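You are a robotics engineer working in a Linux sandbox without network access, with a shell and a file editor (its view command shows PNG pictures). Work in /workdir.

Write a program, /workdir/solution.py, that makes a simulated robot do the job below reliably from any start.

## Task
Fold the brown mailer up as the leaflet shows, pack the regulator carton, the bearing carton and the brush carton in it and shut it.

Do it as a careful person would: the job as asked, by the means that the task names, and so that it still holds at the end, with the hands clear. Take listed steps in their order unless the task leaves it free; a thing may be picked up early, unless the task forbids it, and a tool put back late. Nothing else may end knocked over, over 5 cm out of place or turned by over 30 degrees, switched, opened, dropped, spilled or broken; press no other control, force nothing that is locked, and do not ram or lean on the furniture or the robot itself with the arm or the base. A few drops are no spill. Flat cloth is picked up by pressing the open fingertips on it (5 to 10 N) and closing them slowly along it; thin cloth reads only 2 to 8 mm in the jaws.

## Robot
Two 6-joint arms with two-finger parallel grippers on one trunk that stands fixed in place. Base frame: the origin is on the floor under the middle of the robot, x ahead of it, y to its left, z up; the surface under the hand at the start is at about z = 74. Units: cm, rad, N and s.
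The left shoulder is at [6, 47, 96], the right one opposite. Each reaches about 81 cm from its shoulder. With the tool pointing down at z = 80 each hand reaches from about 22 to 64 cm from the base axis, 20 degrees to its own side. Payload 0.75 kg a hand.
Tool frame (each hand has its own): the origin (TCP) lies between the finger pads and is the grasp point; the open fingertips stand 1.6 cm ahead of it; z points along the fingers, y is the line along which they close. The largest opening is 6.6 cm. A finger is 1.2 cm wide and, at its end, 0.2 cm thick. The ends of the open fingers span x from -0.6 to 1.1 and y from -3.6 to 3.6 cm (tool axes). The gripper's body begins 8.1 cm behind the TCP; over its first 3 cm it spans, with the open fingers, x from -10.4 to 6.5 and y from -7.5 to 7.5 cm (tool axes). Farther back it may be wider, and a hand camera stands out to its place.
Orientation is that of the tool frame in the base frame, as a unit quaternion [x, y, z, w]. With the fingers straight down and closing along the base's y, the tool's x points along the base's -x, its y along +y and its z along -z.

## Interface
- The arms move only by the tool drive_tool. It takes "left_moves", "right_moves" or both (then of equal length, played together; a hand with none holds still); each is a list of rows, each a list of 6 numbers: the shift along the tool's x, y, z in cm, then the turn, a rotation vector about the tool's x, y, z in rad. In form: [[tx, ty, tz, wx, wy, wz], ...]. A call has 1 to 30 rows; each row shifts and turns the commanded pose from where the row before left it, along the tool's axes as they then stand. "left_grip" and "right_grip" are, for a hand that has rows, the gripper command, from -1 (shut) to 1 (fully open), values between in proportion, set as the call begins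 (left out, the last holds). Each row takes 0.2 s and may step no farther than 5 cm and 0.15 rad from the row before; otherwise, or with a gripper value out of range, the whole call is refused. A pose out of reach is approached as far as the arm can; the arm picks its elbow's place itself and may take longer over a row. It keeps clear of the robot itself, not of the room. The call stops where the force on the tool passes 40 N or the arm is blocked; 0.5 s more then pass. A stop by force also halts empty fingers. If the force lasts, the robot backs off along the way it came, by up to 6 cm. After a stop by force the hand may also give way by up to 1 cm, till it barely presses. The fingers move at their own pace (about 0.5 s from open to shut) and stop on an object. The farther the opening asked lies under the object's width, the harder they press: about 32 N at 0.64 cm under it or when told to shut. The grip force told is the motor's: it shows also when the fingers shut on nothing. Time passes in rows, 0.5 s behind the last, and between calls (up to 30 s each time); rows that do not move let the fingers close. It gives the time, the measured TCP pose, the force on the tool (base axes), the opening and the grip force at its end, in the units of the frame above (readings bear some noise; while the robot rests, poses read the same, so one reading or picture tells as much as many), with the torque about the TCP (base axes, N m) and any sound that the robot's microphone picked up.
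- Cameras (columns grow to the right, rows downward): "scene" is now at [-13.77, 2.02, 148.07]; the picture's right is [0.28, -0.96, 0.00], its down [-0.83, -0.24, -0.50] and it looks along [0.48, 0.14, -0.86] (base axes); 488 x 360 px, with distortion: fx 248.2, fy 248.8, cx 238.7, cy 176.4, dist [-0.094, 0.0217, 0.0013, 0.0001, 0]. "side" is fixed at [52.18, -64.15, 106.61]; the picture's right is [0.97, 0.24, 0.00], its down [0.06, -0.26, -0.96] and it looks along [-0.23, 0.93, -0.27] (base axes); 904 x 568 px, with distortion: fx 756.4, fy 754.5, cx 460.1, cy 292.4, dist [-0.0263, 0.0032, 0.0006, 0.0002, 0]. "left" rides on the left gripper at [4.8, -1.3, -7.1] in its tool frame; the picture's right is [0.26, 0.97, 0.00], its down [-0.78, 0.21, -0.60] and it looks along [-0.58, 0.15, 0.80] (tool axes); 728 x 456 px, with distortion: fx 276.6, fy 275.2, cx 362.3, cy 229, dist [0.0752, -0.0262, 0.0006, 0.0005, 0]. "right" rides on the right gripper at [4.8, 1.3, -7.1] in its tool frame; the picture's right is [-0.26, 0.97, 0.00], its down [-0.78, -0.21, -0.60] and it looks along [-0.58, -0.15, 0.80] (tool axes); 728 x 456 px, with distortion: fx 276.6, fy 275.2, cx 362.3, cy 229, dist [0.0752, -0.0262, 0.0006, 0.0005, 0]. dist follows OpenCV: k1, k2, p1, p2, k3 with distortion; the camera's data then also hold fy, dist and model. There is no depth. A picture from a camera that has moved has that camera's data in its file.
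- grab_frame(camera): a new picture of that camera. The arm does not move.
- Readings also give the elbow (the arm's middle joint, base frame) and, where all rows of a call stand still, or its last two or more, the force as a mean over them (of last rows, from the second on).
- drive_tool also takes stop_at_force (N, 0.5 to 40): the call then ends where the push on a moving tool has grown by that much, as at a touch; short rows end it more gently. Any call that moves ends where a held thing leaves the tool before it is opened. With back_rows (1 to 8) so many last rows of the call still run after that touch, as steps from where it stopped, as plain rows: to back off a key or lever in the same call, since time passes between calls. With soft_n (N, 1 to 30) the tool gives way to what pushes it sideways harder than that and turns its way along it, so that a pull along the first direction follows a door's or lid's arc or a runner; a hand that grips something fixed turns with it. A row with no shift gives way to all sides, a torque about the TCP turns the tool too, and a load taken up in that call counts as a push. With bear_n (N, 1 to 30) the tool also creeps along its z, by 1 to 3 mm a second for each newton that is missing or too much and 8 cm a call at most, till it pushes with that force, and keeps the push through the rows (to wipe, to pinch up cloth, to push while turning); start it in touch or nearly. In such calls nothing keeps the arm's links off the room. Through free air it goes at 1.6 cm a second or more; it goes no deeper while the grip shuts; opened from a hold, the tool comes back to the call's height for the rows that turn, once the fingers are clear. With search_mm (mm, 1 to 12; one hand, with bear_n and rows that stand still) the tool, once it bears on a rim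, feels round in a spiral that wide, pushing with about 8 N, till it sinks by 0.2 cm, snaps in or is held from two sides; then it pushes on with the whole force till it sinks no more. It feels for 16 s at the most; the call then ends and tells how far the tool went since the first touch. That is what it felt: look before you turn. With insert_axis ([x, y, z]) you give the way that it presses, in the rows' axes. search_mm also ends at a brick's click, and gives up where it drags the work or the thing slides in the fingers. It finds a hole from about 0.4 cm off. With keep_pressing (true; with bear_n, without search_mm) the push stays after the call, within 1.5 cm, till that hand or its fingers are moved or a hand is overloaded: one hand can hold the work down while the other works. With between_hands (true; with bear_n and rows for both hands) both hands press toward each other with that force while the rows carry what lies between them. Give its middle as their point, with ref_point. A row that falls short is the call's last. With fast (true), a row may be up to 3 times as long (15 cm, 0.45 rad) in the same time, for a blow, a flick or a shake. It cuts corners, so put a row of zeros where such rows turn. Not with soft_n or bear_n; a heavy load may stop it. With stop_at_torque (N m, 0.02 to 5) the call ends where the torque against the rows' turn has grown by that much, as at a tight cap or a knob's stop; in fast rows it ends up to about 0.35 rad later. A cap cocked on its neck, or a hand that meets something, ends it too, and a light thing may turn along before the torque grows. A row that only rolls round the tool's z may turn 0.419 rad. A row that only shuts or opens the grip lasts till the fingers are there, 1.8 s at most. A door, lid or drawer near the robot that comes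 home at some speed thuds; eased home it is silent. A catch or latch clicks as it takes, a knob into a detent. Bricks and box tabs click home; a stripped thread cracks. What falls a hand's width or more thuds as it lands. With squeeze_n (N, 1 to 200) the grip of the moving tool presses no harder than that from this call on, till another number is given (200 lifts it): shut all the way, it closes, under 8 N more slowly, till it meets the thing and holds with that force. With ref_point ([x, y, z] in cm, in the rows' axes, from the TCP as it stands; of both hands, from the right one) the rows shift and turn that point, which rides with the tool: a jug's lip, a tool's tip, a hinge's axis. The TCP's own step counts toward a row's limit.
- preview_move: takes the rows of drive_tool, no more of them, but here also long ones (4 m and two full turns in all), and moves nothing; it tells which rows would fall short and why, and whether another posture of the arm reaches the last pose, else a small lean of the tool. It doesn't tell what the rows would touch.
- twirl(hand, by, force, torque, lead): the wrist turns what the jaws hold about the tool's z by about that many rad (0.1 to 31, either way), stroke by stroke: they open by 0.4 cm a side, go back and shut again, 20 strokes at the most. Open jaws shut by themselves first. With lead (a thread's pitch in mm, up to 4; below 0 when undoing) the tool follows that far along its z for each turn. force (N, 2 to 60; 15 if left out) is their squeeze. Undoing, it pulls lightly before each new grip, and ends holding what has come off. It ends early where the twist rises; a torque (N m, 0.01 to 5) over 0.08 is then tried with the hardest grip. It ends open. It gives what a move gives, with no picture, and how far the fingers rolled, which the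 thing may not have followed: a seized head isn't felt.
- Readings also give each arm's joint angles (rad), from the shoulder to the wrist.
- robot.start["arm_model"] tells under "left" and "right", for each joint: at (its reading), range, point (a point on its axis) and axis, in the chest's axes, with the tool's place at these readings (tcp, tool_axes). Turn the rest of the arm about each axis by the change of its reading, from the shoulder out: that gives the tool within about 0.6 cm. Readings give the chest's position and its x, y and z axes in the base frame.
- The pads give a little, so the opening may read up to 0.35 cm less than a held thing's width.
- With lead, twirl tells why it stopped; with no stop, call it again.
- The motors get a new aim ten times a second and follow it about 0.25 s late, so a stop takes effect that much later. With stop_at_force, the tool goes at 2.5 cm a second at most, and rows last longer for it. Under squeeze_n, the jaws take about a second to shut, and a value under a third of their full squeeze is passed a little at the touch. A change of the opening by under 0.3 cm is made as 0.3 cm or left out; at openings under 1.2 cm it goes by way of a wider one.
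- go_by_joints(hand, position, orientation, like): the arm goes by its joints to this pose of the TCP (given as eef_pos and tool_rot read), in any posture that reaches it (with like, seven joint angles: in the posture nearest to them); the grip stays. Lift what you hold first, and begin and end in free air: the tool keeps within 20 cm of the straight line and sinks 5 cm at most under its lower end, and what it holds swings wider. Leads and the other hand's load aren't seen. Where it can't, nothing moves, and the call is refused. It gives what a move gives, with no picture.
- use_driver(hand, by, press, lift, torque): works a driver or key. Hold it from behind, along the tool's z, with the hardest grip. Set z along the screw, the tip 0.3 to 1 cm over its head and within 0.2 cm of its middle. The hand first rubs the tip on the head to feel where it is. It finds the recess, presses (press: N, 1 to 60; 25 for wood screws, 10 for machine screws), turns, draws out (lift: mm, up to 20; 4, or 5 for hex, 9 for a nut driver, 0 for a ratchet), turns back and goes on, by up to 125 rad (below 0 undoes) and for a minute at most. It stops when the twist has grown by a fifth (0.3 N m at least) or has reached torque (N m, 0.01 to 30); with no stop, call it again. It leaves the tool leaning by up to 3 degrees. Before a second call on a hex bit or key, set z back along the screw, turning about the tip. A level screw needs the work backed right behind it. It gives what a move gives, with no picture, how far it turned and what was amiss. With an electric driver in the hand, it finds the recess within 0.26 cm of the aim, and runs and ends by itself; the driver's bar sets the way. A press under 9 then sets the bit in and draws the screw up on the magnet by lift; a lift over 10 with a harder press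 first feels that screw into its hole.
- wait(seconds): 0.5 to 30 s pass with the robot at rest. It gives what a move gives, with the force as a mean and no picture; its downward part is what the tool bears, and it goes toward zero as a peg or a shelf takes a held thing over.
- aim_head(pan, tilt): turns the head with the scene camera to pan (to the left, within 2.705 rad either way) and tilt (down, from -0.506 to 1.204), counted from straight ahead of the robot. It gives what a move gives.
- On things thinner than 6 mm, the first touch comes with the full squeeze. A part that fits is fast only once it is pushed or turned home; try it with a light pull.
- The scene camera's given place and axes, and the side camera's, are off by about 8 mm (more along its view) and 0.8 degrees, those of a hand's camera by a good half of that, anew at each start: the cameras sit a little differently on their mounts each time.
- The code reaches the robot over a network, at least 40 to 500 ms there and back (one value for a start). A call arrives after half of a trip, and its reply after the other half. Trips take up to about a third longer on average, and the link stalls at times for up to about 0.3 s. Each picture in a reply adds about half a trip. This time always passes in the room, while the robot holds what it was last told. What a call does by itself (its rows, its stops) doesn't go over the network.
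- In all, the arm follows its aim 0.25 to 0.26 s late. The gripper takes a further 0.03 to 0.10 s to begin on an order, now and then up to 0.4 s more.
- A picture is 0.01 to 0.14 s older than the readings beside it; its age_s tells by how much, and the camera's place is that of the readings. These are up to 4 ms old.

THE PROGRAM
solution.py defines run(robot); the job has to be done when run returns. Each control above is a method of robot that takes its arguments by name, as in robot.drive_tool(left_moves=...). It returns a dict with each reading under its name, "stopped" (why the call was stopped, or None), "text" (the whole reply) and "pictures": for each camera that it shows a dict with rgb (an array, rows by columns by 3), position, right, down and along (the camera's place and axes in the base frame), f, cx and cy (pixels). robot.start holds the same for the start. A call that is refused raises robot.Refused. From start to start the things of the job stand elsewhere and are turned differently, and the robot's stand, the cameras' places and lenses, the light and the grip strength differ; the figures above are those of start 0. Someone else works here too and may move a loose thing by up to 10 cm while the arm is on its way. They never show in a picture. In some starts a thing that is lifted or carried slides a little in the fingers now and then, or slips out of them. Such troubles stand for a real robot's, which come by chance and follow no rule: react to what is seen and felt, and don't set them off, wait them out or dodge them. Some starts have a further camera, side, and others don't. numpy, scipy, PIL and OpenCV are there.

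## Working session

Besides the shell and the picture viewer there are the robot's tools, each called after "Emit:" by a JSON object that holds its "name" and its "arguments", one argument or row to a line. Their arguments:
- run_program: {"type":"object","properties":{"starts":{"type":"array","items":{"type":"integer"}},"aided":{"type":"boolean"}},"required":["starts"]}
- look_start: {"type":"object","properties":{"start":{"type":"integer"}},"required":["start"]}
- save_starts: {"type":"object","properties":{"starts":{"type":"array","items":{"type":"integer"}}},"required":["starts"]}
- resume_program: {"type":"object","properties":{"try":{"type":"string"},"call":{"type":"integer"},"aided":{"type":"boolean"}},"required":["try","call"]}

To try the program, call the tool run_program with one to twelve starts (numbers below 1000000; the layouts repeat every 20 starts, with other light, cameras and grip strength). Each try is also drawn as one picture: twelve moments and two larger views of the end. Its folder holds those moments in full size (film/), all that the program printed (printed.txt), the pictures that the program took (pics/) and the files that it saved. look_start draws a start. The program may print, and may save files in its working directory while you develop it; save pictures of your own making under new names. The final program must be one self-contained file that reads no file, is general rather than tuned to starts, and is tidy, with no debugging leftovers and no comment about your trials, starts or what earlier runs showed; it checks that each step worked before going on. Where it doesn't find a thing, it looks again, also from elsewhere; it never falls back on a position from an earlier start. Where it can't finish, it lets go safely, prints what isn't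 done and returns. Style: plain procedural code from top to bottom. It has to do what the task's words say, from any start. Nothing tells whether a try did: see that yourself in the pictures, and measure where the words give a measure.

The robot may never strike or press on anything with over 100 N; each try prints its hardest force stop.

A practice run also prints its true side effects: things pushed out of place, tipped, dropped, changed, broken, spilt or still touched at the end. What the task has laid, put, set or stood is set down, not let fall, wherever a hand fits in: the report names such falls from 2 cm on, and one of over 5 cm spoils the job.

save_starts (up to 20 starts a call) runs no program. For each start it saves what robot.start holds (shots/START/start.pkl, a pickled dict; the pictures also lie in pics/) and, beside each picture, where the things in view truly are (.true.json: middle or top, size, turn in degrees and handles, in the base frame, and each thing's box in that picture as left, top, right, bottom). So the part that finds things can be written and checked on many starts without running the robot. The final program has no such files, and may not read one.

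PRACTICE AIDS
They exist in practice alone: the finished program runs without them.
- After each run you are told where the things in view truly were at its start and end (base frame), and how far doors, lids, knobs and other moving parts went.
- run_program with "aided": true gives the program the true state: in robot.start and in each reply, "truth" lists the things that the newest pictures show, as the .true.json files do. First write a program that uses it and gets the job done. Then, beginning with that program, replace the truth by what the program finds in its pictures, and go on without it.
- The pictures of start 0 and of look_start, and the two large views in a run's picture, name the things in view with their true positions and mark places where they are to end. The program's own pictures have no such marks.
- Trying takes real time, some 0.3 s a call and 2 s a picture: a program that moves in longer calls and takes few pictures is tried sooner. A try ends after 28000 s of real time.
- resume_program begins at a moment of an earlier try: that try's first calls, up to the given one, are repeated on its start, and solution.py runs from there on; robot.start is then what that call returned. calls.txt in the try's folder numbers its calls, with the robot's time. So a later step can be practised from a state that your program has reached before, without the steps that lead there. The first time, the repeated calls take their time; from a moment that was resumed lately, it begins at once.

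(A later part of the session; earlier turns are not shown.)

```bash
cd /workdir; cat geo.py mot.py job.py
```

```text
import numpy as np
from scipy.spatial.transform import Rotation as Rot
def sym(P): return [(u, v) for u, v in P] + [(-u, v) for u, v in P[::-1]]
PANELS = {'base': (None, (0, 0), (0, 1), sym([(8.82, -5.65), (8.82, 5.65)])),
 'front': ('base', (0, -5.65), (0, -1), sym([(8.5, -5.65), (8.5, -12.55), (1.05, -12.55), (0.7, -11.8), (0.1, -11.5)])),
 'back': ('base', (0, 5.65), (0, 1), sym([(8.5, 5.65), (8.5, 12.55)])),
 'lid': ('back', (0, 12.55), (0, 1), sym([(7.7, 12.55), (7.7, 23.51)])),
 'tuck': ('lid', (0, 23.51), (0, 1), sym([(7.26, 23.51), (7.26, 27.4), (7.08, 28.3), (6.6, 29.05), (5.9, 29.55), (5.0, 29.72)]))}
for s, n in ((1, 'R'), (-1, 'L')):
    m = lambda P, t=1: [(s * u, t * v) for u, v in P]
    for t, w in ((-1, 'front'), (1, 'back')):
        PANELS[w + 'ear' + n] = (w, (8.5 * s, 0), (s, 0), m([(8.5, 5.83), (13.8, 5.83), (13.8, 10.73), (11.35, 12.13), (8.5, 12.3)], t))
    PANELS['outer' + n] = ('base', (8.82 * s, 0), (s, 0), m([(8.82, -5.78), (15.72, -5.78), (15.72, 5.78), (8.82, 5.78)]))
    PANELS['top' + n] = ('outer' + n, (15.72 * s, 0), (s, 0), m([(15.72, -5.45), (16.4, -5.45), (16.4, 5.45), (15.72, 5.45)]))
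    PANELS['inner' + n] = ('top' + n, (16.4 * s, 0), (s, 0), m([(16.4, -5.4), (23.18, -5.1), (23.18, 5.1), (16.4, 5.4)]))
    PANELS['wing' + n] = ('lid', (7.7 * s, 0), (s, 0), m([(7.7, 12.7), (9.62, 13.23), (11.24, 14.37), (12.63, 15.88), (13.72, 17.49), (13.71, 20.69), (7.7, 22.8)]))
def fold(name, ang):
    if name == 'base': return np.eye(3), np.zeros(3)
    parent, at, out, _ = PANELS[name]
    R0, t0 = fold(parent, ang); at = np.array([*at, 0.15])
    R = Rot.from_rotvec(np.radians(ang.get(name, 0)) * np.array([out[1], -out[0], 0.])).as_matrix()
    return R0 @ R, R0 @ (at - R @ at) + t0
def corners(name, ang):
    R, t = fold(name, ang); P = np.array(PANELS[name][3], float)
    return np.c_[P, np.full(len(P), 0.15)] @ R.T + t
import numpy as np, pickle, re
from kin import *
S = {}
STIFF = np.array([80., 280., 300., 40., 130., 20.])
SLACK = np.array([0.002, 0.010, 0.009, 0.005, 0.006, 0.004])
TABLE = 74.0
UP = np.array([0, 0, 1.])
OTHER = {'left': 'right', 'right': 'left'}
def V(*a): return np.array(a, float)
def unit(v):
    v = np.asarray(v, float); return v / np.linalg.norm(v)
def cs(a): return np.cos(np.radians(a)), np.sin(np.radians(a))
def turn(axis, a): return Rot.from_rotvec(np.radians(a) * unit(axis)).as_matrix()
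def note(*a):
    if 'fake' in S and not S.get('talk'): return
    print(*[np.round(x, 2) if isinstance(x, (np.ndarray, float)) else x for x in a], file=S['file'], flush=True)
def keep(r):
    S['calls'] += 1
    if 'left_eef_pos' in r: S['r'] = {k: v for k, v in r.items() if k != 'pictures'}
    S.setdefault('pics', {}).update(r.get('pictures', {}))
    if 'truth' in r: S['T'].update({t['name'].replace('brown mailer', '').strip(): t for t in r['truth']})
    return r
def mark(name):
    S["stage"] = "after " + name
    if 'fake' in S: return
    note('MARK', name, S['calls'], 't', S['r']['time'])
    pickle.dump({k: v for k, v in S.items() if k not in ('file', 'seen', 'pics')}, open(f'mark_{name}.pkl', 'wb'))
def restore(path):
    S.update(pickle.load(open(path, 'rb'))); S['file'] = open('log.txt', 'w')
def snap(tag):
    if 'fake' in S: S['fake'].check(tag)
    if 'fake' in S and tag in S['fake'].want: S['fake'].snap(tag)
def begin(robot):
    S.update(calls=-1, file=open('log.txt', 'w') if 'fake' not in S else None, T={}, ang={}, touching={}, moving=(), verbose=0); keep(robot.start)
    S['cmd'] = {h: pose(robot.start, h) for h in SIDE}
    S['off'] = {h: np.zeros(6) for h in SIDE}
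    S['lead'] = {h: np.zeros(6) for h in SIDE}
    S['aim'] = {h: q_now(h) for h in SIDE}
    S['push'] = {h: np.zeros(3) for h in SIDE}
def q_now(h):
    q = joints(S['r'], h); p = fk(h, q)[0]
    return q + np.linalg.pinv(jac(h, q, p)[:3], 0.05) @ (S['r'][h + '_eef_pos'] - p) + S['off'][h]
def tip_of(h, q):
    p, R = fk(h, q); return p + 1.6 * R[:, 2], R
def tip(h): return tip_of(h, q_now(h))
def aim(h): return (*tip_of(h, S['aim'][h]), S['push'][h])
def between(a, b, t):
    w = Rot.from_matrix(a[1].T @ b[1]).as_rotvec()
    fa, fb = [x[2] if len(x) > 2 else np.zeros(3) for x in (a, b)]
    return a[0] + (b[0] - a[0]) * t, a[1] @ Rot.from_rotvec(w * t).as_matrix(), fa + (fb - fa) * t
def steps(a, b, step, turn=0.105):
    fa, fb = [x[2] if len(x) > 2 else np.zeros(3) for x in (a, b)]
    return int(max(1, np.ceil(np.linalg.norm(b[0]-a[0]) / step + np.linalg.norm((fb - fa) * (1, 1, 0.5)) / 7), np.ceil(Rot.from_matrix(a[1].T @ b[1]).magnitude() / turn)))
def solve(h, t, near=None):
    q = ik(h, t[0] - 1.6 * t[1][:, 2], t[1], near)
    if q is None or (q - S['off'][h] < Q_LOW).any() or (q - S['off'][h] > Q_HIGH).any(): raise ValueError(f'{h} cannot reach {t[0].round(1)} {t[1][:,2].round(2)} {q}')
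    return q
def move(robot, paths, grips={}, step=3.0, free=False, **opt):
    dense = {h: [aim(h)] for h in paths}
    for k in range(max(len(v) for v in paths.values())):
        ends = {h: (dense[h][-1], v[min(k, len(v)-1)]) for h, v in paths.items()}
        n = max(steps(a, b, step) for a, b in ends.values())
        for h, (a, b) in ends.items():
            dense[h] += [between(a, b, (i+1)/n) for i in range(n)]
    plan = {}
    for h, v in dense.items():
        q, lead = S['aim'][h], S['lead'][h]; plan[h] = [(q, lead, S['cmd'][h], None)]
        for t in v[1:]:
            q2 = solve(h, t, q); lead = np.clip(lead + 4 * (q2 - q), -SLACK, SLACK); q = q2
            plan[h].append((q, lead, fk(h, q + lead - S['off'][h] + jac(h, q, t[0])[:3].T @ t[2] / 100 / STIFF), t[2]))
    for i0 in range(0, len(v) - 1, 30):
        args = dict(opt); S['rows'] = {}
        for h, v in plan.items():
            seg = [s[2] for s in v[i0:i0+31]]; S['rows'][h] = [s[0] for s in v[i0+1:i0+31]]
            args[h+'_moves'] = [[round(float(x), 5) for x in (*(a[1].T @ (b[0]-a[0])), *Rot.from_matrix(a[1].T @ b[1]).as_rotvec())] for a, b in zip(seg, seg[1:])]
            S['aim'][h], S['lead'][h], S['cmd'][h], S['push'][h] = v[i0 + len(seg) - 1]
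            if h in grips: args[h+'_grip'] = grips[h]
        r = keep(robot.drive_tool(**args))
        extra = [l for l in r['text'].split('\n') if not re.match(r'stops so far|left_|right_|chest|head|time|(left|right) joints', l)]
        for h in (paths if S['verbose'] or extra else []): note(S['calls'], h[0], 'aim', local(aim(h)[0]), 'err', (tip(h)[0] - aim(h)[0]) @ rz(S['box'][2]), 'F', (r[h+'_contact_force'] @ rz(S['box'][2])).round(0), 'w', r[h+'_grip_width'], *[e[:110] for e in extra])
        if r['stopped'] or 'short by' in r['text']:
            for h in SIDE:
                if h in paths or S['push'][h].any(): S['aim'][h], S['cmd'][h], S['lead'][h], S['push'][h] = q_now(h), pose(r, h), np.zeros(6), np.zeros(3)
            for h in paths:
                row = re.search(r'in row (\d+)', r['text'])
                if row and "row's line" in r['text']:
                    a, b = [s[2] for s in plan[h][i0 + int(row[1]) - 1:][:2]]
                    d = b[0] - a[0]
                    S['cmd'][h] = (a[0] + d * (d @ (pose(r, h)[0] - a[0])) / (d @ d + 1e-9), b[1])
            return False
    if free:
        for h in paths:
            S['cmd'][h] = between(S['cmd'][h], fk(h, q_now(h) - S['off'][h] + S['lead'][h]), 0.7)[:2]
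    return True
def look(robot, c):
    return keep(robot.grab_frame(camera=c))['pictures'][c]
def local(p): return (p - V(*S['box'][:2], TABLE)) @ rz(S['box'][2])
def at(p, R, f=(0, 0, 0)):
    B = rz(S['box'][2]); return V(*S['box'][:2], TABLE) + B @ p, B @ R, B @ f
def sign(h): return -SIDE[h]
def tool(h, yaw, tilt, roll=0):
    s = sign(h); (c, n), (ct, st) = cs(yaw), cs(tilt)
    z, x = -V(s * c * st, n * st, ct), V(s * n, -c, 0)
    return np.column_stack([x, np.cross(z, x), z]) @ rz(np.radians(-s * roll))
def swing(h, t):
    a, b = S['aim'][h], solve(h, t)
    return [tip_of(h, a + (b - a) * k) for k in np.linspace(0, 1, 2 + int(np.abs(b - a).max() / 0.11))[1:]]
def lifted(t, d, back=0): return t[0] + UP * d - t[1][:, 2] * back, t[1]
def feel(robot, h, force, shift=(0, 0, 0)):
    p, R = tip(h); S['aim'][h] = q_now(h); S['lead'][h] = np.zeros(6)
    return move(robot, {h: [(p + shift, R, np.asarray(force, float))]})
def rep(tag, *names):
    if 'fake' in S or '' not in S['T']: return note('   ', S['calls'], tag) if 'fake' not in S else None
    T = S['T']; m = T['']
    short = lambda n: ''.join(w[0] for w in n.split())
    note('   ', S['calls'], tag, m['centre'], m['yaw'], m['tilt'], ' '.join(f"{short(n)}={t['now']}" for n, t in T.items() if 'now' in t and abs(t['now']) > 0.25 and (not names or any(k in n for k in names))))
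def true_box():
    if 'fake' in S: return
    T = S['T']; ax = T['right outer wall']['axis']; a, b = V(*T['right outer wall']['pivot']), V(*T['left outer wall']['pivot'])
    yaw = np.arctan2(*(a - b)[1::-1]); S['box'] = V(*T['']['centre'][:2], np.radians(T['']['yaw']) if abs(np.degrees(yaw) - T['']['yaw']) > 0.7 else yaw)
def resume(robot):
    if 'fake' in S: return
    import glob
    key = lambda r: np.r_[r['left_eef_pos'], r['right_eef_pos']]
    for f in sorted(glob.glob('/workdir/runs/*/mark_*.pkl'), reverse=True):
        s = pickle.load(open(f, 'rb'))
        if abs(s['r']['time'] - robot.start['time']) < 3 and abs(key(s['r']) - key(robot.start)).max() < 0.06:
            restore(f); note('resumed', f); return f.split('mark_')[1][:-4]
    raise ValueError('no mark')
from pack import *
EARS = dict(backearL=10, backearR=10, frontearL=10, frontearR=10)
def stage_a(robot):
    survey(robot); mark('v')
def stage_b(robot):
    S['tuck'] = all(reaches('left', at(p, leaning(V_, 0, U_)), 2) for p in (V(-2, 27, 0), V(4.3, 27.3, 1)))
    box = S['box']; clear_bench(robot, [(box, 1), (V(*NEAR[:2], box[2]), 1), (NEAR, 0), (FOLDING, 0)] if S['tuck'] else [(box, 0), (FOLDING, 0)]); mark('c')
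def stage_c(robot):
    (lift_by_tuck if S['tuck'] else lift_by_wing)(robot); mark('k')
def stage_d(robot):
    fetch(robot); mark('g')
def stage_e(robot):
    lift_front(robot); overfold_back(robot); S['ang'].update(backearL=-26, backearR=-26, back=89); mark('d')
def stage_f(robot):
    glance(robot, 'left', dict(back=8, front=8, backearL=10)); fold_front(robot); S['ang'].update(frontearL=-6, frontearR=-6, front=82); mark('f')
def stage_g(robot):
    glance(robot, 'left', dict(back=6, front=6, backearL=10, frontearL=8))
    push_ear(robot, 'left', 1); push_ear(robot, 'left', -1); S['ang'].update(back=78, front=68); mark('e2')
def stage_h(robot):
    glance(robot, 'left', dict(back=10, front=10, backearL=10, frontearL=10)); hold_front(robot, 'left'); let_go(robot, 'right', 8); S['ang'].update(front=88)
    glance(robot, 'right', dict(back=10, backearR=10, frontearR=10))
    push_ear(robot, 'right', 1); push_ear(robot, 'right', -1); S['ang'].update(back=66); mark('e4')
def stage_i(robot):
    glance(robot, 'right', dict(back=12, backearR=10, frontearR=10))
    raise_side(robot, 'right'); right_back(robot, 'right'); mark('rb')
def stage_j(robot):
    roll_side(robot, 'right'); seat(robot, 'right'); S['ang'].update(back=90, front=90, backearR=90, frontearR=90); mark('s2')
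def stage_k(robot):
    glance(robot, 'right'); hold_front(robot, 'right'); leave_front(robot, 'left'); glance(robot, 'left', dict(backearL=10, frontearL=10))
    raise_side(robot, 'left'); mark('s3')
def stage_l(robot):
    roll_side(robot, 'left'); seat(robot, 'left'); S['ang'].update(TRAY); glance(robot, 'left'); mark('box')
def stage_m(robot):
    h = 'right'; visit(robot, 'left', aside('left')); p, R = tip(h); move(robot, {h: [(p, R)]})
    haul(robot, h, (local(p), rz(S['box'][2]).T @ R), [PACKING], 0.25); leave_front(robot, h)
    unsure(1.5, 0.1)
    for h in ('right', 'left'): glance(robot, h, dict(lid=5))
    mark('m')
def stage_n(robot):
    for kind in CARTONS: pack(robot, kind)
    mark('n')
def stage_o(robot):
    for h in ('right', 'left'): map_cartons(); travel(robot, h, at(V(sign(h) * 21, -2.5, 15), tool(h, 0, 28, 90)), 1); glance(robot, h, dict(lid=5, tuck=6))
    take_tuck(robot, 'left', 0); crease_tuck(robot, 'left'); mark('t')
def stage_p(robot):
    beside(robot, 'right'); fold_wing(robot, 'right', (1.0,)); take_tuck(robot, 'right', 45); leave_tuck(robot, 'left', 45); feel(robot, 'right', -6 * UP)
    fold_wing(robot, 'left', (1.0,)); mark('w2')
def stage_q(robot):
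    dip_lid(robot, 'right'); leave_tuck(robot, 'right', 48, 30); S['ang'].update(lid=33, tuck=50); goto(robot, 'right', at(V(24, 2, 21), tool('right', 0, 40, 0))); hold_rim(robot, 'left'); mark('bs')
def stage_r(robot):
    shut(robot, 'right'); let_go(robot, 'left', 5); S['ang'].update(lid=90, tuck=90)
    for h in SIDE: visit(robot, h, at(V(sign(h) * 21, -2.5, 17), tool(h, 0, 28, 90)), 1)
    rep('end'); mark('z')
ORDER = dict(zip('start v c k g d f e2 e4 rb s2 s3 box m n t w2 bs z'.split(), [globals()['stage_' + c] for c in 'abcdefghijklmnopqr'] + [None]))
def go(robot, until='z'):
    if robot.start['time'] < 1: begin(robot); now = 'start'
    else: now = resume(robot)
    keys = list(ORDER)
    for k in keys[keys.index(now):keys.index(until)]: ORDER[k](robot)
```

```bash
cd /workdir; cat kin.py steps.py
```

```text
import numpy as np
from scipy.spatial.transform import Rotation as Rot

SIDE = {'left': 1.0, 'right': -1.0}
UPPER, BEND, FORE, HAND = 30.594, 0.1974, 30.0, 19.97
Q_LOW = np.array([-3.05, -1.81, 0.035, -3.05, -1.83, -3.05])
Q_HIGH = np.array([3.05, 1.221, 3.10, 3.05, 2.19, 3.05])

def rx(a):
    c, s = np.cos(a), np.sin(a); return np.array([[1, 0, 0], [0, c, -s], [0, s, c]])
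def ry(a):
    c, s = np.cos(a), np.sin(a); return np.array([[c, 0, s], [0, 1, 0], [-s, 0, c]])
def rz(a):
    c, s = np.cos(a), np.sin(a); return np.array([[c, -s, 0], [s, c, 0], [0, 0, 1]])
def shoulder(h): return np.array([6.0, 47.0 * SIDE[h], 96.0])
def fk(h, q, links=False):
    s = -SIDE[h]
    A = rz(s * q[0])
    e = shoulder(h) + A @ ry(q[1] + BEND) @ [0, 0, UPPER]
    F = A @ ry(q[1] + q[2])
    w = e + F[:, 2] * FORE
    R = F @ rz(s * q[3]) @ ry(q[4]) @ rz(s * q[5])
    if links: return e, w, w + R[:, 2] * HAND, R
    return w + R[:, 2] * HAND, R
def ik(h, p, R, near=None):
    s = -SIDE[h]
    d = np.asarray(p) - R[:, 2] * HAND - shoulder(h)
    az = np.arctan2(d[1], d[0]); r = np.hypot(d[0], d[1]); L = np.hypot(r, d[2])
    if L > UPPER + FORE - 0.02: return None
    up = np.arctan2(r, d[2]) - np.arccos(np.clip((UPPER**2 + L*L - FORE**2) / (2*UPPER*L), -1, 1))
    fo = np.arctan2(r - UPPER*np.sin(up), d[2] - UPPER*np.cos(up))
    M = (rz(az) @ ry(fo)).T @ R
    b = np.arccos(np.clip(M[2, 2], -1, 1)); a = np.arctan2(M[1, 2], M[0, 2]); c = np.arctan2(M[2, 1], -M[2, 0])
    wrap = lambda x: (x + np.pi) % (2*np.pi) - np.pi
    c1 = np.array([s*az, up - BEND, fo - up + BEND, s*a, b, s*c])
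    c2 = np.array([s*az, up - BEND, fo - up + BEND, s*wrap(a+np.pi), -b, s*wrap(c+np.pi)])
    if near is None: return c1
    return min((c1, c2), key=lambda q: np.abs(q - near).sum())
def joints(r, h): return np.array(r[h + '_joint angles'])[[0, 1, 3, 4, 5, 6]]
def pose(r, h): return np.array(r[h + '_eef_pos']), Rot.from_quat(r[h + '_tool_rot']).as_matrix()
def axes(h, q):
    s = -SIDE[h]
    A = rz(s * q[0]); F = A @ ry(q[1] + q[2]); G = F @ rz(s * q[3]); R = G @ ry(q[4])
    e, w, p, _ = fk(h, q, True)
    return np.array([[0, 0, s], A[:, 1], A[:, 1], s * F[:, 2], G[:, 1], s * R[:, 2]]), np.array([shoulder(h), shoulder(h), e, w, w, w])
def jac(h, q, p):
    a, o = axes(h, q)
    return np.vstack([np.cross(a, p - o).T, a.T])
from mot import *
from geo import *
U_, V_ = V(1, 0, 0), V(0, 1, 0)
BACK, FRONT = V(0, 5.65, 0.15), V(0, -5.65, 0.15)
LIDS = ('back', 'lid', 'wingL', 'tuck', 'wingR', 'backearL', 'backearR')
def goto(robot, h, t, grip=None):
    move(robot, {h: swing(h, t)}, {} if grip is None else {h: grip}, step=4.0, free=True)
def jaws(w): return min(1.0, w / 3.3 - 1)
def hold(robot, h, u, v, R, force=32):
    S['touching'][h] = ('base',)
    move(robot, {h: [at(V(u, v, 3), R), at(V(u, v, 1.2), R)]}, {h: -1}, free=True)
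    move(robot, {h: [at(V(u, v, 0.5), R, (0, 0, -8))]}, step=0.4)
    feel(robot, h, -UP * force)
def let_go(robot, h, up=3):
    move(robot, {h: [tip(h), lifted(tip(h), up)]}, free=True); S['touching'][h] = ()
def leaning(out, tilt, mount, aside=0):
    c, s = cs(tilt); z = -(out * s + UP * c); x = np.cross(UP, out); x = -x * np.sign(x @ mount)
    return turn(np.cross(UP, -x), aside) @ np.column_stack([x, np.cross(z, x), z])
def across(R, out): return -R[:, 1] * np.sign(R[:, 1] @ out)
def swung(t, hinge, axis, a):
    M = turn(axis, a); return hinge + M @ (t[0] - hinge), M @ t[1]
def width(h): return S['r'][h + '_grip_width']
def find_edge(robot, h, edge, out, R, w, force):
    B = rz(S['box'][2]); centre = edge + across(R, out) * w / 2
    move(robot, {h: [at(centre + 0.9 * out + z * UP, R) for z in (3, 1.0)]}, {h: jaws(w)}, free=True); slack = width(h)
    move(robot, {h: [at(centre + 0.9 * out + 0.1 * UP, R, -3 * UP)]}, step=0.45)
    feel(robot, h, -5 * UP)
    p = local(tip(h)[0]); R = B.T @ tip(h)[1]
    move(robot, {h: [at(p - 1.2 * out, R, -4 * UP), at(p - 1.2 * out, R, -5 * UP - 0.7 * force * out)]}, step=0.3)
    got = local(tip(h)[0]); note('  edge', (p - centre) @ out, (got - centre) @ out, 'z', p[2] - centre[2], got[2] - centre[2], 'load', 50 * (width(h) - slack), S['r'][h + '_finger_force'])
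    return got, B.T @ tip(h)[1], slack
def pry(robot, h, edge, out, length, R, w, want, upto=36):
    p, R, slack = find_edge(robot, h, edge, out, R, w, 8)
    load = lambda: want if 'fake' in S else 50 * (width(h) - slack)
    force = 7
    way = lambda a: at(p + out * length * (cs(a)[0] - 1) + UP * (length * cs(a)[1] - np.interp(a, (40, 70), (0, 1.2))), R, -force * out * np.interp(a, (20, 36, 70), (1, 0.7, 0.15)))
    for _ in range(5):
        force += min(4, max(0, want + 0.5 - load()))
        move(robot, {h: [(*way(0)[:2], way(0)[2] - 4 * UP)]}); note('   force', force, 'load', load(), local(tip(h)[0]) - p)
        if load() > want - 0.6: break
    for part in ((3, 6), (9, 12), (16, 20, 25), (30, 36), (44, 52, 60, 68)):
        if part[0] > upto: break
        move(robot, {h: [way(a) for a in part]}, step=0.3); rep(f'{part[-1]} load {load():.1f} {(local(tip(h)[0]) - p).round(2)}', 'wall')
        if part[0] < 20: force += np.clip(want - load(), -2, 2)
    return p, R
def flick(robot, h, edge, out, length, R, w, force):
    p, R, slack = find_edge(robot, h, edge, out, R, w, force)
    way = lambda a: at(p + out * length * (cs(a)[0] - 1) + UP * length * cs(a)[1], R, -force * out * np.interp(a, (20, 36), (1, 0.7)))
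    move(robot, {h: [(*way(0)[:2], way(0)[2] - 3 * UP)]})
    for part in ((4, 8, 12), (16, 20, 25), (30, 36)):
        move(robot, {h: [way(a) for a in part]}, step=0.3); rep(f'{part[-1]} load {50 * (width(h) - slack):.0f}')
    move(robot, {h: [tip(h), at(p + out * 0.3 + UP * 2, R), at(p + out + UP * 1.5, R)]}, step=1, free=True); rep('set')
def fold_over(robot, h, edge, out, length, R, w, upto, late=np.eye(3)):
    centre = edge + across(R, out) * w / 2
    move(robot, {h: [at(centre + 0.9 * out + 0.1 * UP, R, -3 * UP)]}, step=0.45); feel(robot, h, -4 * UP)
    base = edge + UP * (local(tip(h)[0])[2] - centre[2])
    def way(a, away=0):
        c, s = cs(a); f = np.interp(a, (30, 60), (4, 0)) * (away == 0); r = length + away - np.interp(a, (0, 40, 80), (0.4, 0.7, 1.3))
        off = np.interp(a, (40, 90), (0, 0.2)); M = between((base, np.eye(3)), (base, late), np.interp(a, (80, 140), (0, 1)))[1]
        return at(base + out * (r * c + off * s - length) + UP * (r * s - off * c + 0.2 * (1 - c)) + M @ across(R, out) * w / 2, M @ R, -f * out)
    move(robot, {h: [(*way(0)[:2], way(0)[2] - 4 * UP)] + [way(a) for a in (8, 16, 24, 32, 40)]}, step=0.5); rep('40')
    move(robot, {h: [way(a) for a in np.linspace(40, upto, 2 + int((upto - 40) / 9))[1:]]}, step=1.2); rep(upto)
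    return way
def on_wall(side, a, r, u, off):
    c, s = cs(a)
    return V(u, side * (5.65 + r * c + off * s), 0.15 + r * s - off * c)
def settle(robot, h, t, n=2, most=1.0):
    for _ in range(n):
        miss = t[0] - tip(h)[0]
        if np.linalg.norm(miss) < 0.15: break
        move(robot, {h: [(aim(h)[0] + miss * min(1, most / np.linalg.norm(miss)), t[1], aim(h)[2])]}, step=0.5)
        rep(f"miss {(tip(h)[0] - t[0]).round(2)} F {S['r'][h + '_contact_force']}", 'front', 'back')
def normal(side, a): return V(0, -side * cs(a)[1], cs(a)[0])
def crease(robot, h, side, goal):
    for force in (14, 22, 28, 31, 31, 31, 31, 31, 31, 31):
        p = local(tip(h)[0]); a = np.degrees(np.arctan2(p[2] - 0.35, side * p[1] - 5.65))
        if a > goal: break
        feel(robot, h, rz(S['box'][2]) @ normal(side, a) * force)
        assert np.linalg.norm(local(tip(h)[0]) - p) < 1.5
        rep(f"{force} {a:.0f} {local(tip(h)[0]).round(1)} F {S['r'][h + '_contact_force']}", 'front', 'back')
def overfold_back(robot, top=156):
    h = 'left'
    way = lambda a, r, tilt, u=-4.5, off=0.6: at(on_wall(1, a, r, u, off), tool(h, np.interp(a, (35, 80), (-3, 10)), tilt, 90), normal(1, a) * np.clip(a - 40, 0, 120) * 0.24 / r)
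    goto(robot, h, way(50, 22, 70, -17), -1); goto(robot, h, way(33, 19, 82, -15)); S['moving'] = LIDS
    path = [(50, 19.5, 82), (65, 19.5, 82), (80, 19.5, 82), (95, 19.5, 80), (108, 19, 72), (120, 17, 62), (130, 13, 52), (136, 9.5, 40), (141, 6.8, 30)]
    move(robot, {h: [way(33, 19, 82)] + [way(*p) for p in path]}, step=2); rep('152'); S['ang'].update(back=152); snap('d1')
    move(robot, {h: [way(147, 6.5, 25, off=0.35)]}, step=0.5); crease(robot, h, 1, 151); rep('top'); S['ang'].update(back=top); snap('d2')
    move(robot, {h: [tip(h)] + [way(*p) for p in path[:1:-1]] + [way(75, 19.5, 82), way(75, 19.5, 82, -15)]}, step=2, free=True); rep('free')
    S['ang'].update(back=85); S['moving'] = ()
def fold_front(robot, top=156):
    h = 'left'; R = leaning(-V_, 5, -U_); edge = V(4, -12.55, 0)
    goto(robot, h, at(V(-20, -6, 20), tool(h, 0, 20, 60))); goto(robot, h, at(V(-12, -9, 14), R)); goto(robot, h, at(V(4, -9, 8), R))
    S['moving'] = ('front', 'frontearL', 'frontearR')
    way = fold_over(robot, h, edge, -V_, 6.9, R, 6.0, 110); S['ang'].update(front=110); snap('f0')
    move(robot, {h: [way(a) for a in range(100, 49, -10)] + [lifted(way(45), 6)]}, free=True); rep('free'); S['ang'].update(front=52)
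    R = leaning(-V_, 12, -U_); way = lambda a, r=6.0, off=0.5: at(on_wall(-1, a, r, 4, off), R, normal(-1, a) * np.clip(a - 50, 0, 120) * 0.27 / r)
    goto(robot, h, at(V(4, -13, 9), R), -1)
    move(robot, {h: [at(V(4, -13, 3), R), at(V(4, -11.2, 3), R), at(V(4, -9.6, 4.6), R)] + [way(a) for a in range(80, 141, 10)]}, step=1.5); rep('150')
    move(robot, {h: [way(148, off=0.3)]}, step=0.5); crease(robot, h, -1, 146); rep('top'); S['ang'].update(front=top); snap('f1')
    move(robot, {h: [tip(h)] + [way(a) for a in range(140, 69, -10)] + [at(V(4, -10, 10), R)]}, step=1.5, free=True); rep('free'); S['ang'].update(front=85); S['moving'] = ()
def on_ear(h, side, e, r, off, z):
    c, n = cs(e)
    return V(sign(h) * (8.5 + r * c + off * n), side * (5.8 - r * n + off * c), z)
def push_ear(robot, h, side, top=160):
    name = ('back' if side > 0 else 'front') + 'ear' + h[0].upper(); S['moving'] = (name,); wall = name[:-4]
    def way(e, r=4.3, off=0.75):
        f = lambda *y: np.interp(e, (30, 90, 120, 160), y)
        R = tool(h, f(5, -10, -14, -15), 58, 76) if side > 0 else tool(h, f(-20, -10, 0, 8), f(48, 54, 57, 54), f(60, 75, 80, 100))
        z = 3.4 if side > 0 else 2.9
        return at(on_ear(h, side, e, r, off, z) + V_ * side * z * f(0.1, 0.12, 0.25, 0.4), R, -V(sign(h) * cs(e)[1], side * cs(e)[0], 0) * np.interp(e, (0, 155), (0, 2.5)))
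    goto(robot, h, lifted(way(-20 * (side > 0), 12, 1), 5), -1)
    first = -42 if side > 0 else -20
    move(robot, {h: [way(first, 8, 1.5) if side > 0 else way(0, 9, 3.6), way(first, 4.4, 1.5)]}); snap(name + '0')
    for part in ((first, first / 2, 0, 15, 30), (45, 60, 75, 90), (105, 120, 135), (145, top)):
        move(robot, {h: [way(e) for e in part]}, step=1.0); rep(part[-1], wall); S['ang'][name] = part[-1]; snap(name + str(part[-1]))
    move(robot, {h: [way(e) for e in (140, 120, 100, 80)] + [lifted(way(80, 4, 9), 3)]}, step=1.5, free=True); rep('free', wall); S['ang'][name] = 88; S['moving'] = ()
def right_wall(robot, h, side, top=93):
    R = tool(h, 20, 58, 10) if side > 0 else tool(h, -25, 52, 60)
    way = lambda a, u=7.3: at(on_wall(side, a, 5.3, sign(h) * u, 0.6), R); S['moving'] = ('front', 'back')
    goto(robot, h, at(V(sign(h) * 21, 0, 9), tool(h, 0, 52, 60)), -1); goto(robot, h, lifted(way(50, 20), 4))
    move(robot, {h: [way(50, 14), way(50), way(70), way(top)]}, step=1.5); rep('pushed', 'front', 'back')
    move(robot, {h: [way(70), way(55), lifted(way(50, 20), 4)]}, free=True); rep('free', 'front', 'back'); S['moving'] = ()
def home(robot, h, grip=None):
    goto(robot, h, at(V(sign(h) * 22, -3, 14), tool(h, 0, 12, 90)), grip)
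def hold_front(robot, h, u=5.0, force=18):
    s = sign(h); R = leaning(-V_, 0, s * U_, 0); R = turn(V_, s * 17) @ R; p = V(s * u, -5.65, 4.8); S['touching'][h] = ('front',)
    goto(robot, h, at(p + V(s * 2, -1, 9), R), jaws(4))
    move(robot, {h: [at(p + V(0, -0.5, 0), R)]}, free=True)
    move(robot, {h: [at(p, R)] * 5}, {h: -1}); rep(f'held {width(h)}')
    feel(robot, h, -UP * force); rep('pressed')
def raise_side(robot, h):
    s = sign(h); out = s * U_; N = h[0].upper(); S['moving'] = ('outer' + N, 'top' + N, 'inner' + N)
    edge = V(s * 23.18, -1.2, 0); R = leaning(out, 0, -V_)
    held = lambda a: at(V(s * (8.82 + 6.9 * cs(a)[0] + 0.68 * cs(a)[0]), -2.2, 3.6 + 6.9 * cs(a)[1] + 0.68 * cs(45 + a / 2)[1]), R)
    for attempt in range(3):
        goto(robot, h, at(edge - 3 * out + 8 * UP, R), 1)
        if not rock(robot, h, edge, out, -V_, 42) and 'fake' not in S: continue
        move(robot, {h: [at(V(s * u, -2.2, z), R) for u, z in ((20.8, 5), (20.8, 1.0), (19.0, 1.6), (17.8, 2.9))]}, {h: 1}, step=1.5, free=True); rep('low', 'wall')
        move(robot, {h: [held(0)]}, step=1); move(robot, {h: [held(0)] * 5}, {h: -1}); rep(f'pinch {width(h)} {local(tip(h)[0]).round(1)}', 'wall')
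        if 'fake' in S or width(h) > 0.05: break
        move(robot, {h: [tip(h)] * 3 + [lifted(tip(h), 5)]}, {h: 1}, free=True)
    else: raise ValueError('no side')
    move(robot, {h: [held(a) for a in (10, 20, 30, 40, 50, 60)]}, step=1); rep('60', 'wall', 'ear')
    move(robot, {h: [held(a) for a in (70, 80, 90)]}, step=1); rep('90', 'wall', 'ear'); snap('s0')
    move(robot, {h: [held(a) for a in (75, 60, 45)]}, step=1)
    move(robot, {h: [held(45)] * 3 + [(held(45)[0] + rz(S['box'][2]) @ V(s * 2, 0, 5), held(45)[1])]}, {h: 1}, free=True); rep('free', 'wall', 'ear')
    S['ang'].update({'outer' + N: 40, 'top' + N: 12, 'inner' + N: 12}); S['moving'] = ()
def roll_side(robot, h):
    s = sign(h); out = s * U_; N = h[0].upper(); parts = ('outer' + N, 'top' + N, 'inner' + N)
    def way(u, z, tilt, w=6.6, f=(0, 0, 0)):
        R = tool(h, 0, tilt, 178)
        return at(V(s * u, -2.4, z) - across(R, out * cs(tilt)[0] - UP * cs(tilt)[1]) * w / 2, R, f)
    say = lambda t: rep(f"{t} w {width(h)} {S['r'][h + '_finger_force']} {local(tip(h)[0]).round(1)}", 'wall', 'ear')
    goto(robot, h, at(V(s * 24, -3, 17), tool(h, 0, 12, 90))); goto(robot, h, way(21, 11, 8), 1); S['moving'] = parts
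    move(robot, {h: [way(19, 9.3, 10), way(14, 10.2, 16), way(10, 10.3, 17), way(6.5, 9.9, 17)]}, step=1.2); say('first'); S['ang'].update(zip(parts, (90, 21, 21))); snap('r0')
    move(robot, {h: [way(5.3, 9.5, 17), way(4.3, 8.7, 17), way(3.7, 7.6, 17)]}, step=0.6); say('flat'); S['ang'].update(zip(parts, (90, 45, 45))); snap('r1')
    for u, z, tilt, w in ((3.6, 5.8, 12, 5.7), (4.2, 3.6, 6, 4.8), (5.0, 2.3, 2, 4.0), (5.8, 1.6, 0, 3.2)):
        move(robot, {h: [way(u, z, tilt, w)] * 2}, {h: jaws(w)}, step=0.7); say(w)
    z = local(tip(h)[0])[2]
    move(robot, {h: [way(7.0, z + 0.2, 0, 2.0), way(7.9, z + 0.5, 0, 1.0), way(7.9, z + 0.7, 0, 1.0)]}, {h: -1}); say('shut')
    move(robot, {h: [way(7.9, z + 0.7, 0, 1.0)] * 2}); say('wait')
    S['ang'].update(zip(parts, (90, 90, 90))); snap('r4')
    move(robot, {h: [way(7.9, z + 0.7, 0, 1.0)] * 3}, {h: -1}, squeeze_n=8); say('eased')
    for dz in (0.2, -0.3, -0.8):
        move(robot, {h: [way(7.9, z + dz, 0, 1.0, -UP * 8)]}, step=0.3); say('down')
        if 'click' in S['r']['text']: break
    move(robot, {h: [way(7.9, 2.2, 0, 1)] * 3}, {h: jaws(3.5)}, squeeze_n=200); say('opened')
    move(robot, {h: [way(7.9, 12, 0, 1)]}, free=True); rep('free'); S['moving'] = ()
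def right_back(robot, h, top=94):
    way = lambda a, u=5.0: at(on_wall(1, a, 20.5, sign(h) * u, 0.6), tool(h, np.interp(a, (50, 80), (-8, 10)), 82, 90), normal(1, a) * np.clip(a - 60, 0, 120) * 0.012)
    goto(robot, h, at(V(sign(h) * 24, 4, 22), tool(h, 0, 45, 90)), -1); goto(robot, h, way(52, 15)); S['moving'] = LIDS
    move(robot, {h: [way(52)] + [way(a) for a in (60, 75, 88, top)]}, step=2); rep('pushed'); S['ang'].update(back=90)
    move(robot, {h: [way(88), way(76), way(70), way(70, 15)]}, step=2, free=True); rep('free', 'wall'); S['ang'].update(back=85); S['moving'] = ()
    goto(robot, h, at(V(sign(h) * 24, 2, 22), tool(h, 0, 45, 90)))
def seat(robot, h, u=8.5):
    s = sign(h); R = tool(h, 0, 0, 178); N = h[0].upper(); S['moving'] = ('outer' + N, 'top' + N, 'inner' + N)
    move(robot, {h: [at(V(s * u, -2.2, 9), R)] * 3}, {h: -1}, free=True)
    move(robot, {h: [at(V(s * u, -2.2, 7.3), R, -4 * UP)]}, step=0.5); rep(f'on {local(tip(h)[0]).round(2)}', 'wall')
    for f in (10, 20): feel(robot, h, -UP * f); rep(f'{f} {local(tip(h)[0]).round(2)}', 'wall')
    let_go(robot, h, 4); rep('seated', 'wall'); S['moving'] = ()
def leave_front(robot, h):
    t = tip(h); move(robot, {h: [t] * 3 + [lifted(t, 0, 6)]}, {h: jaws(3)}, free=True); S['touching'][h] = (); rep('left alone')
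def on(name, p, R, f=(0, 0, 0), **ang):
    M, t = fold(name, {'back': 90, **ang}); return at(M @ p + t, M @ R, f)
def on_tuck(h, t, u=4.5, f=(0, 0, 0), a=0):
    return on('tuck', V(sign(h) * u, 26.7, 0.15), leaning(sign(h) * U_, 90, -V_), f, tuck=t, lid=a)
def beside(robot, h, grip=None):
    goto(robot, h, at(V(sign(h) * 22, 2, 19), tool(h, 0, 50, 90)), grip)
def take_tuck(robot, h, t):
    goto(robot, h, at(V(sign(h) * 24, 2, 21), tool(h, 0, 40, 0)), 1); goto(robot, h, on_tuck(h, t, 16)); S['moving'] = LIDS
    move(robot, {h: [on_tuck(h, t)]}, free=True); move(robot, {h: [on_tuck(h, t)] * 5}, {h: -1}); rep(f'tuck {width(h)}', 'lid', 'tuck')
def crease_tuck(robot, h):
    for part in ((15, 30, 45, 60, 75, 90), (100, 112, 120), (90, 70, 45)):
        move(robot, {h: [on_tuck(h, t, f=-6 * UP) for t in part]}, step=1); rep(part[-1], 'lid', 'tuck'); S['ang']['tuck'] = part[-1]; snap(f't{part[-1]}')
def dip_lid(robot, h):
    S['moving'] = LIDS
    for part in ((8, 16), (24, 32), (40, 50), (58, 66), (50, 40, 30)):
        move(robot, {h: [on_tuck(h, 48, f=-3 * UP, a=a) for a in part]}, step=1); rep(f"{part[-1]} {S['r'][h + '_contact_force']}", 'lid', 'tuck'); S['ang']['lid'] = part[-1]; snap(f'a{part[-1]}')
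def leave_tuck(robot, h, t, a=0):
    move(robot, {h: [on_tuck(h, t, a=a)] * 3 + [on_tuck(h, t, 17, a=a)]}, {h: jaws(4)}, free=True); rep('left tuck', 'lid', 'tuck')
def fold_wing(robot, h, lasts=(1.9,)):
    s = sign(h); N = 'wing' + h[0].upper(); R = leaning(s * U_, 90, V_); S['moving'] = (N,)
    def way(a, w=6.6, d=4.7, off=0.3):
        c, n = cs(a); return on('lid', V(s * (7.7 + d * c + off * n), 19.0, 0.15 + d * n - off * c - w / 2), R)
    say = lambda t: rep(f"{t} w {width(h)} {S['r'][h + '_finger_force']} {local(tip(h)[0]).round(1)}", 'lid', 'tuck')
    goto(robot, h, way(-10, d=12), 1); move(robot, {h: [way(-22)]}, free=True); snap('w0')
    for part in ((-10, 0, 15, 30), (45, 60, 75), (90, 105, 118)):
        move(robot, {h: [way(a) for a in part]}, step=0.8); say(part[-1]); S['ang'][N] = part[-1]
    snap('w1')
    for a, w in ((122, 4.9), (135, 3.9), (147, 3.0)):
        move(robot, {h: [way(a, w)] * 2}, {h: jaws(w)}, step=0.7); say(a)
    for w in lasts:
        end = on('lid', V(s * 3.2, 19.0, w / 2), R)
        move(robot, {h: [end] * 3}, {h: jaws(w)}); say('squeezed'); S['ang'][N] = 160; snap('w2')
        move(robot, {h: [way(135), way(110), way(90), way(75)]}, {h: 1}, step=1); say('back')
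        if w != lasts[-1]: move(robot, {h: [way(90), way(105), way(118), way(130)]}, step=1)
    move(robot, {h: [way(20, d=12)]}, free=True); S['ang'][N] = 92; S['moving'] = ()
def backstop(robot, h):
    R = tool(h, 35, 62, 90); S['touching'][h] = ('back',)
    goto(robot, h, at(V(sign(h) * 20, 7, 12), tool(h, 0, 62, 90)), -1)
    move(robot, {h: [at(V(sign(h) * 9, 9, 8), tool(h, 20, 62, 90)), at(V(0, 7.5, 5.5), R), at(V(0, 5.7, 5.2), R)]}, step=1.5); rep('stop', 'lid')
def pointing(back, mount):
    z = -unit(back); x = -unit(mount - z * (mount @ z)); return np.column_stack([x, np.cross(z, x), z])
def track(robot, h, path, step=0.8, most=2.0, say=None):
    extra = np.zeros(3)
    for t in path:
        move(robot, {h: [(t[0] + extra, *t[1:])]}, step=step); miss = t[0] - tip(h)[0]
        extra = extra + 0.8 * miss; extra *= min(1, most / (np.linalg.norm(extra) + 1e-9))
        if say: rep(f"{local(tip(h)[0]).round(1)} miss {(miss @ rz(S['box'][2])).round(1)} F {S['r'][h + '_contact_force']}", *say)
def shut(robot, h):
    s = sign(h); S['moving'] = ('lid', 'tuck', 'wingL', 'wingR'); w = 4.0; far = 3.4
    spot = lambda n, v, a, t, off=0.15: (lambda M, d: M @ V(0, v, -off) + d)(*fold(n, dict(back=90, lid=a, tuck=t)))
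    fork = lambda lean: turn(U_, lean) @ tool(h, 0, 20, 90)
    def way(a, t, off=0.15):
        c, n = cs(t); front = spot('tuck', 23.51 + far, a, t, off)
        d = spot('lid', 23.51 - np.sqrt(w ** 2 - (far * n) ** 2) + far * c, a, t) - front
        lean = max(0, np.degrees(np.arctan2(d[2], d[1])))
        return at(front + V(0, *cs(lean)) * w / 2, fork(lean))
    goto(robot, h, at(V(s * 14, -3, 22), fork(0)), jaws(w)); goto(robot, h, way(33, 43, 3))
    track(robot, h, [way(*p) for p in ((33, 43, 1), (33, 48), (33, 66), (35, 84), (38, 100), (42, 110), (47, 116), (54, 117), (62, 116), (70, 113))], say=('lid', 'tuck'))
    S['ang'].update(lid=70, tuck=113); snap('c70'); S['ang'].update(tuck=105)
    top = lambda a, lean, w, f=0: at(spot('lid', 20.0, a, 0) - V(0, *cs(lean)) * w / 2, fork(lean), -UP * f)
    move(robot, {h: [top(70, 12, 4)]}, step=0.7); rep('up', 'lid', 'tuck')
    move(robot, {h: [top(72, 0, 6.6)]}, {h: 1}, step=0.7); rep('open', 'lid', 'tuck')
    for a in (80, 87, 92):
        move(robot, {h: [top(a, 0, 6.6, 3)]}, step=0.5); rep(f"{a} {S['r'][h + '_contact_force']}", 'lid', 'tuck'); S['ang'].update(lid=a)
    move(robot, {h: [top(94, 0, 6.6, 12)]}, step=0.3); rep(f"pressed {local(tip(h)[0]).round(1)} {S['r'][h + '_contact_force']}", 'lid', 'tuck')
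    let_go(robot, h, 5); rep('free', 'lid', 'tuck')
def hold_rim(robot, h):
    s = sign(h); R = tool(h, -5, 58, 90); S['touching'][h] = tuple(n + h[0].upper() for n in ('outer', 'top', 'inner', 'frontear', 'backear'))
    goto(robot, h, at(V(s * 18, -1, 13), R), -1)
    track(robot, h, [at(V(s * 10.5, -1, 9), R), at(V(s * 8.4, -1, 8.3), R), at(V(s * 8.3, -1, 8.0), R)], step=1.5, say=('lid',))
    move(robot, {h: [(aim(h)[0] - 0.6 * UP, aim(h)[1], -5 * UP)]}, step=0.3)
    feel(robot, h, rz(S['box'][2]) @ V(-s * 3, 0, -16)); rep(f'rim {local(tip(h)[0]).round(2)}', 'lid')
def rock(robot, h, edge, out, mount, upto=48, aside=0):
    R = leaning(out, 2.4, mount, aside); axis = np.cross(out, UP); p = edge + 0.5 * out + across(R, out) * 3.3
    move(robot, {h: [at(p + z * UP, R) for z in (3, 1.0, 1.0)]}, {h: 1}, free=True); settle(robot, h, at(p + UP, R), 2)
    shift = local(aim(h)[0]) - p - UP; p = p + shift * (1, 1, 0)
    move(robot, {h: [at(p + 0.1 * UP, R, -4 * UP)]}, step=0.45); feel(robot, h, -17 * UP)
    level = local(tip(h)[0]), R; heel = level[0] + across(R, out) * 3.45
    way = lambda a: at(*swung(level, heel, axis, a), -17 * UP - 3 * out)
    move(robot, {h: [aim(h)] * 3}, {h: -1}, squeeze_n=13); rep(f"squeezed {(level[0] - p + shift * (1, 1, 0)).round(2)} w {width(h)} {S['r'][h + '_finger_force']}")
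    move(robot, {h: [way(a) for a in np.linspace(0, upto, 13)[1:]]}); gripped = width(h) > 5.2
    rep(f"{upto} {(local(tip(h)[0]) - local(way(upto)[0])).round(2)} w {width(h)} {S['r'][h + '_finger_force']}")
    move(robot, {h: [way(upto)[:2]] * 2 + [lifted(way(upto), 2.5), at(p + 6 * UP, R)]}, {h: 1}, squeeze_n=200, free=True); rep('set')
    return gripped
```

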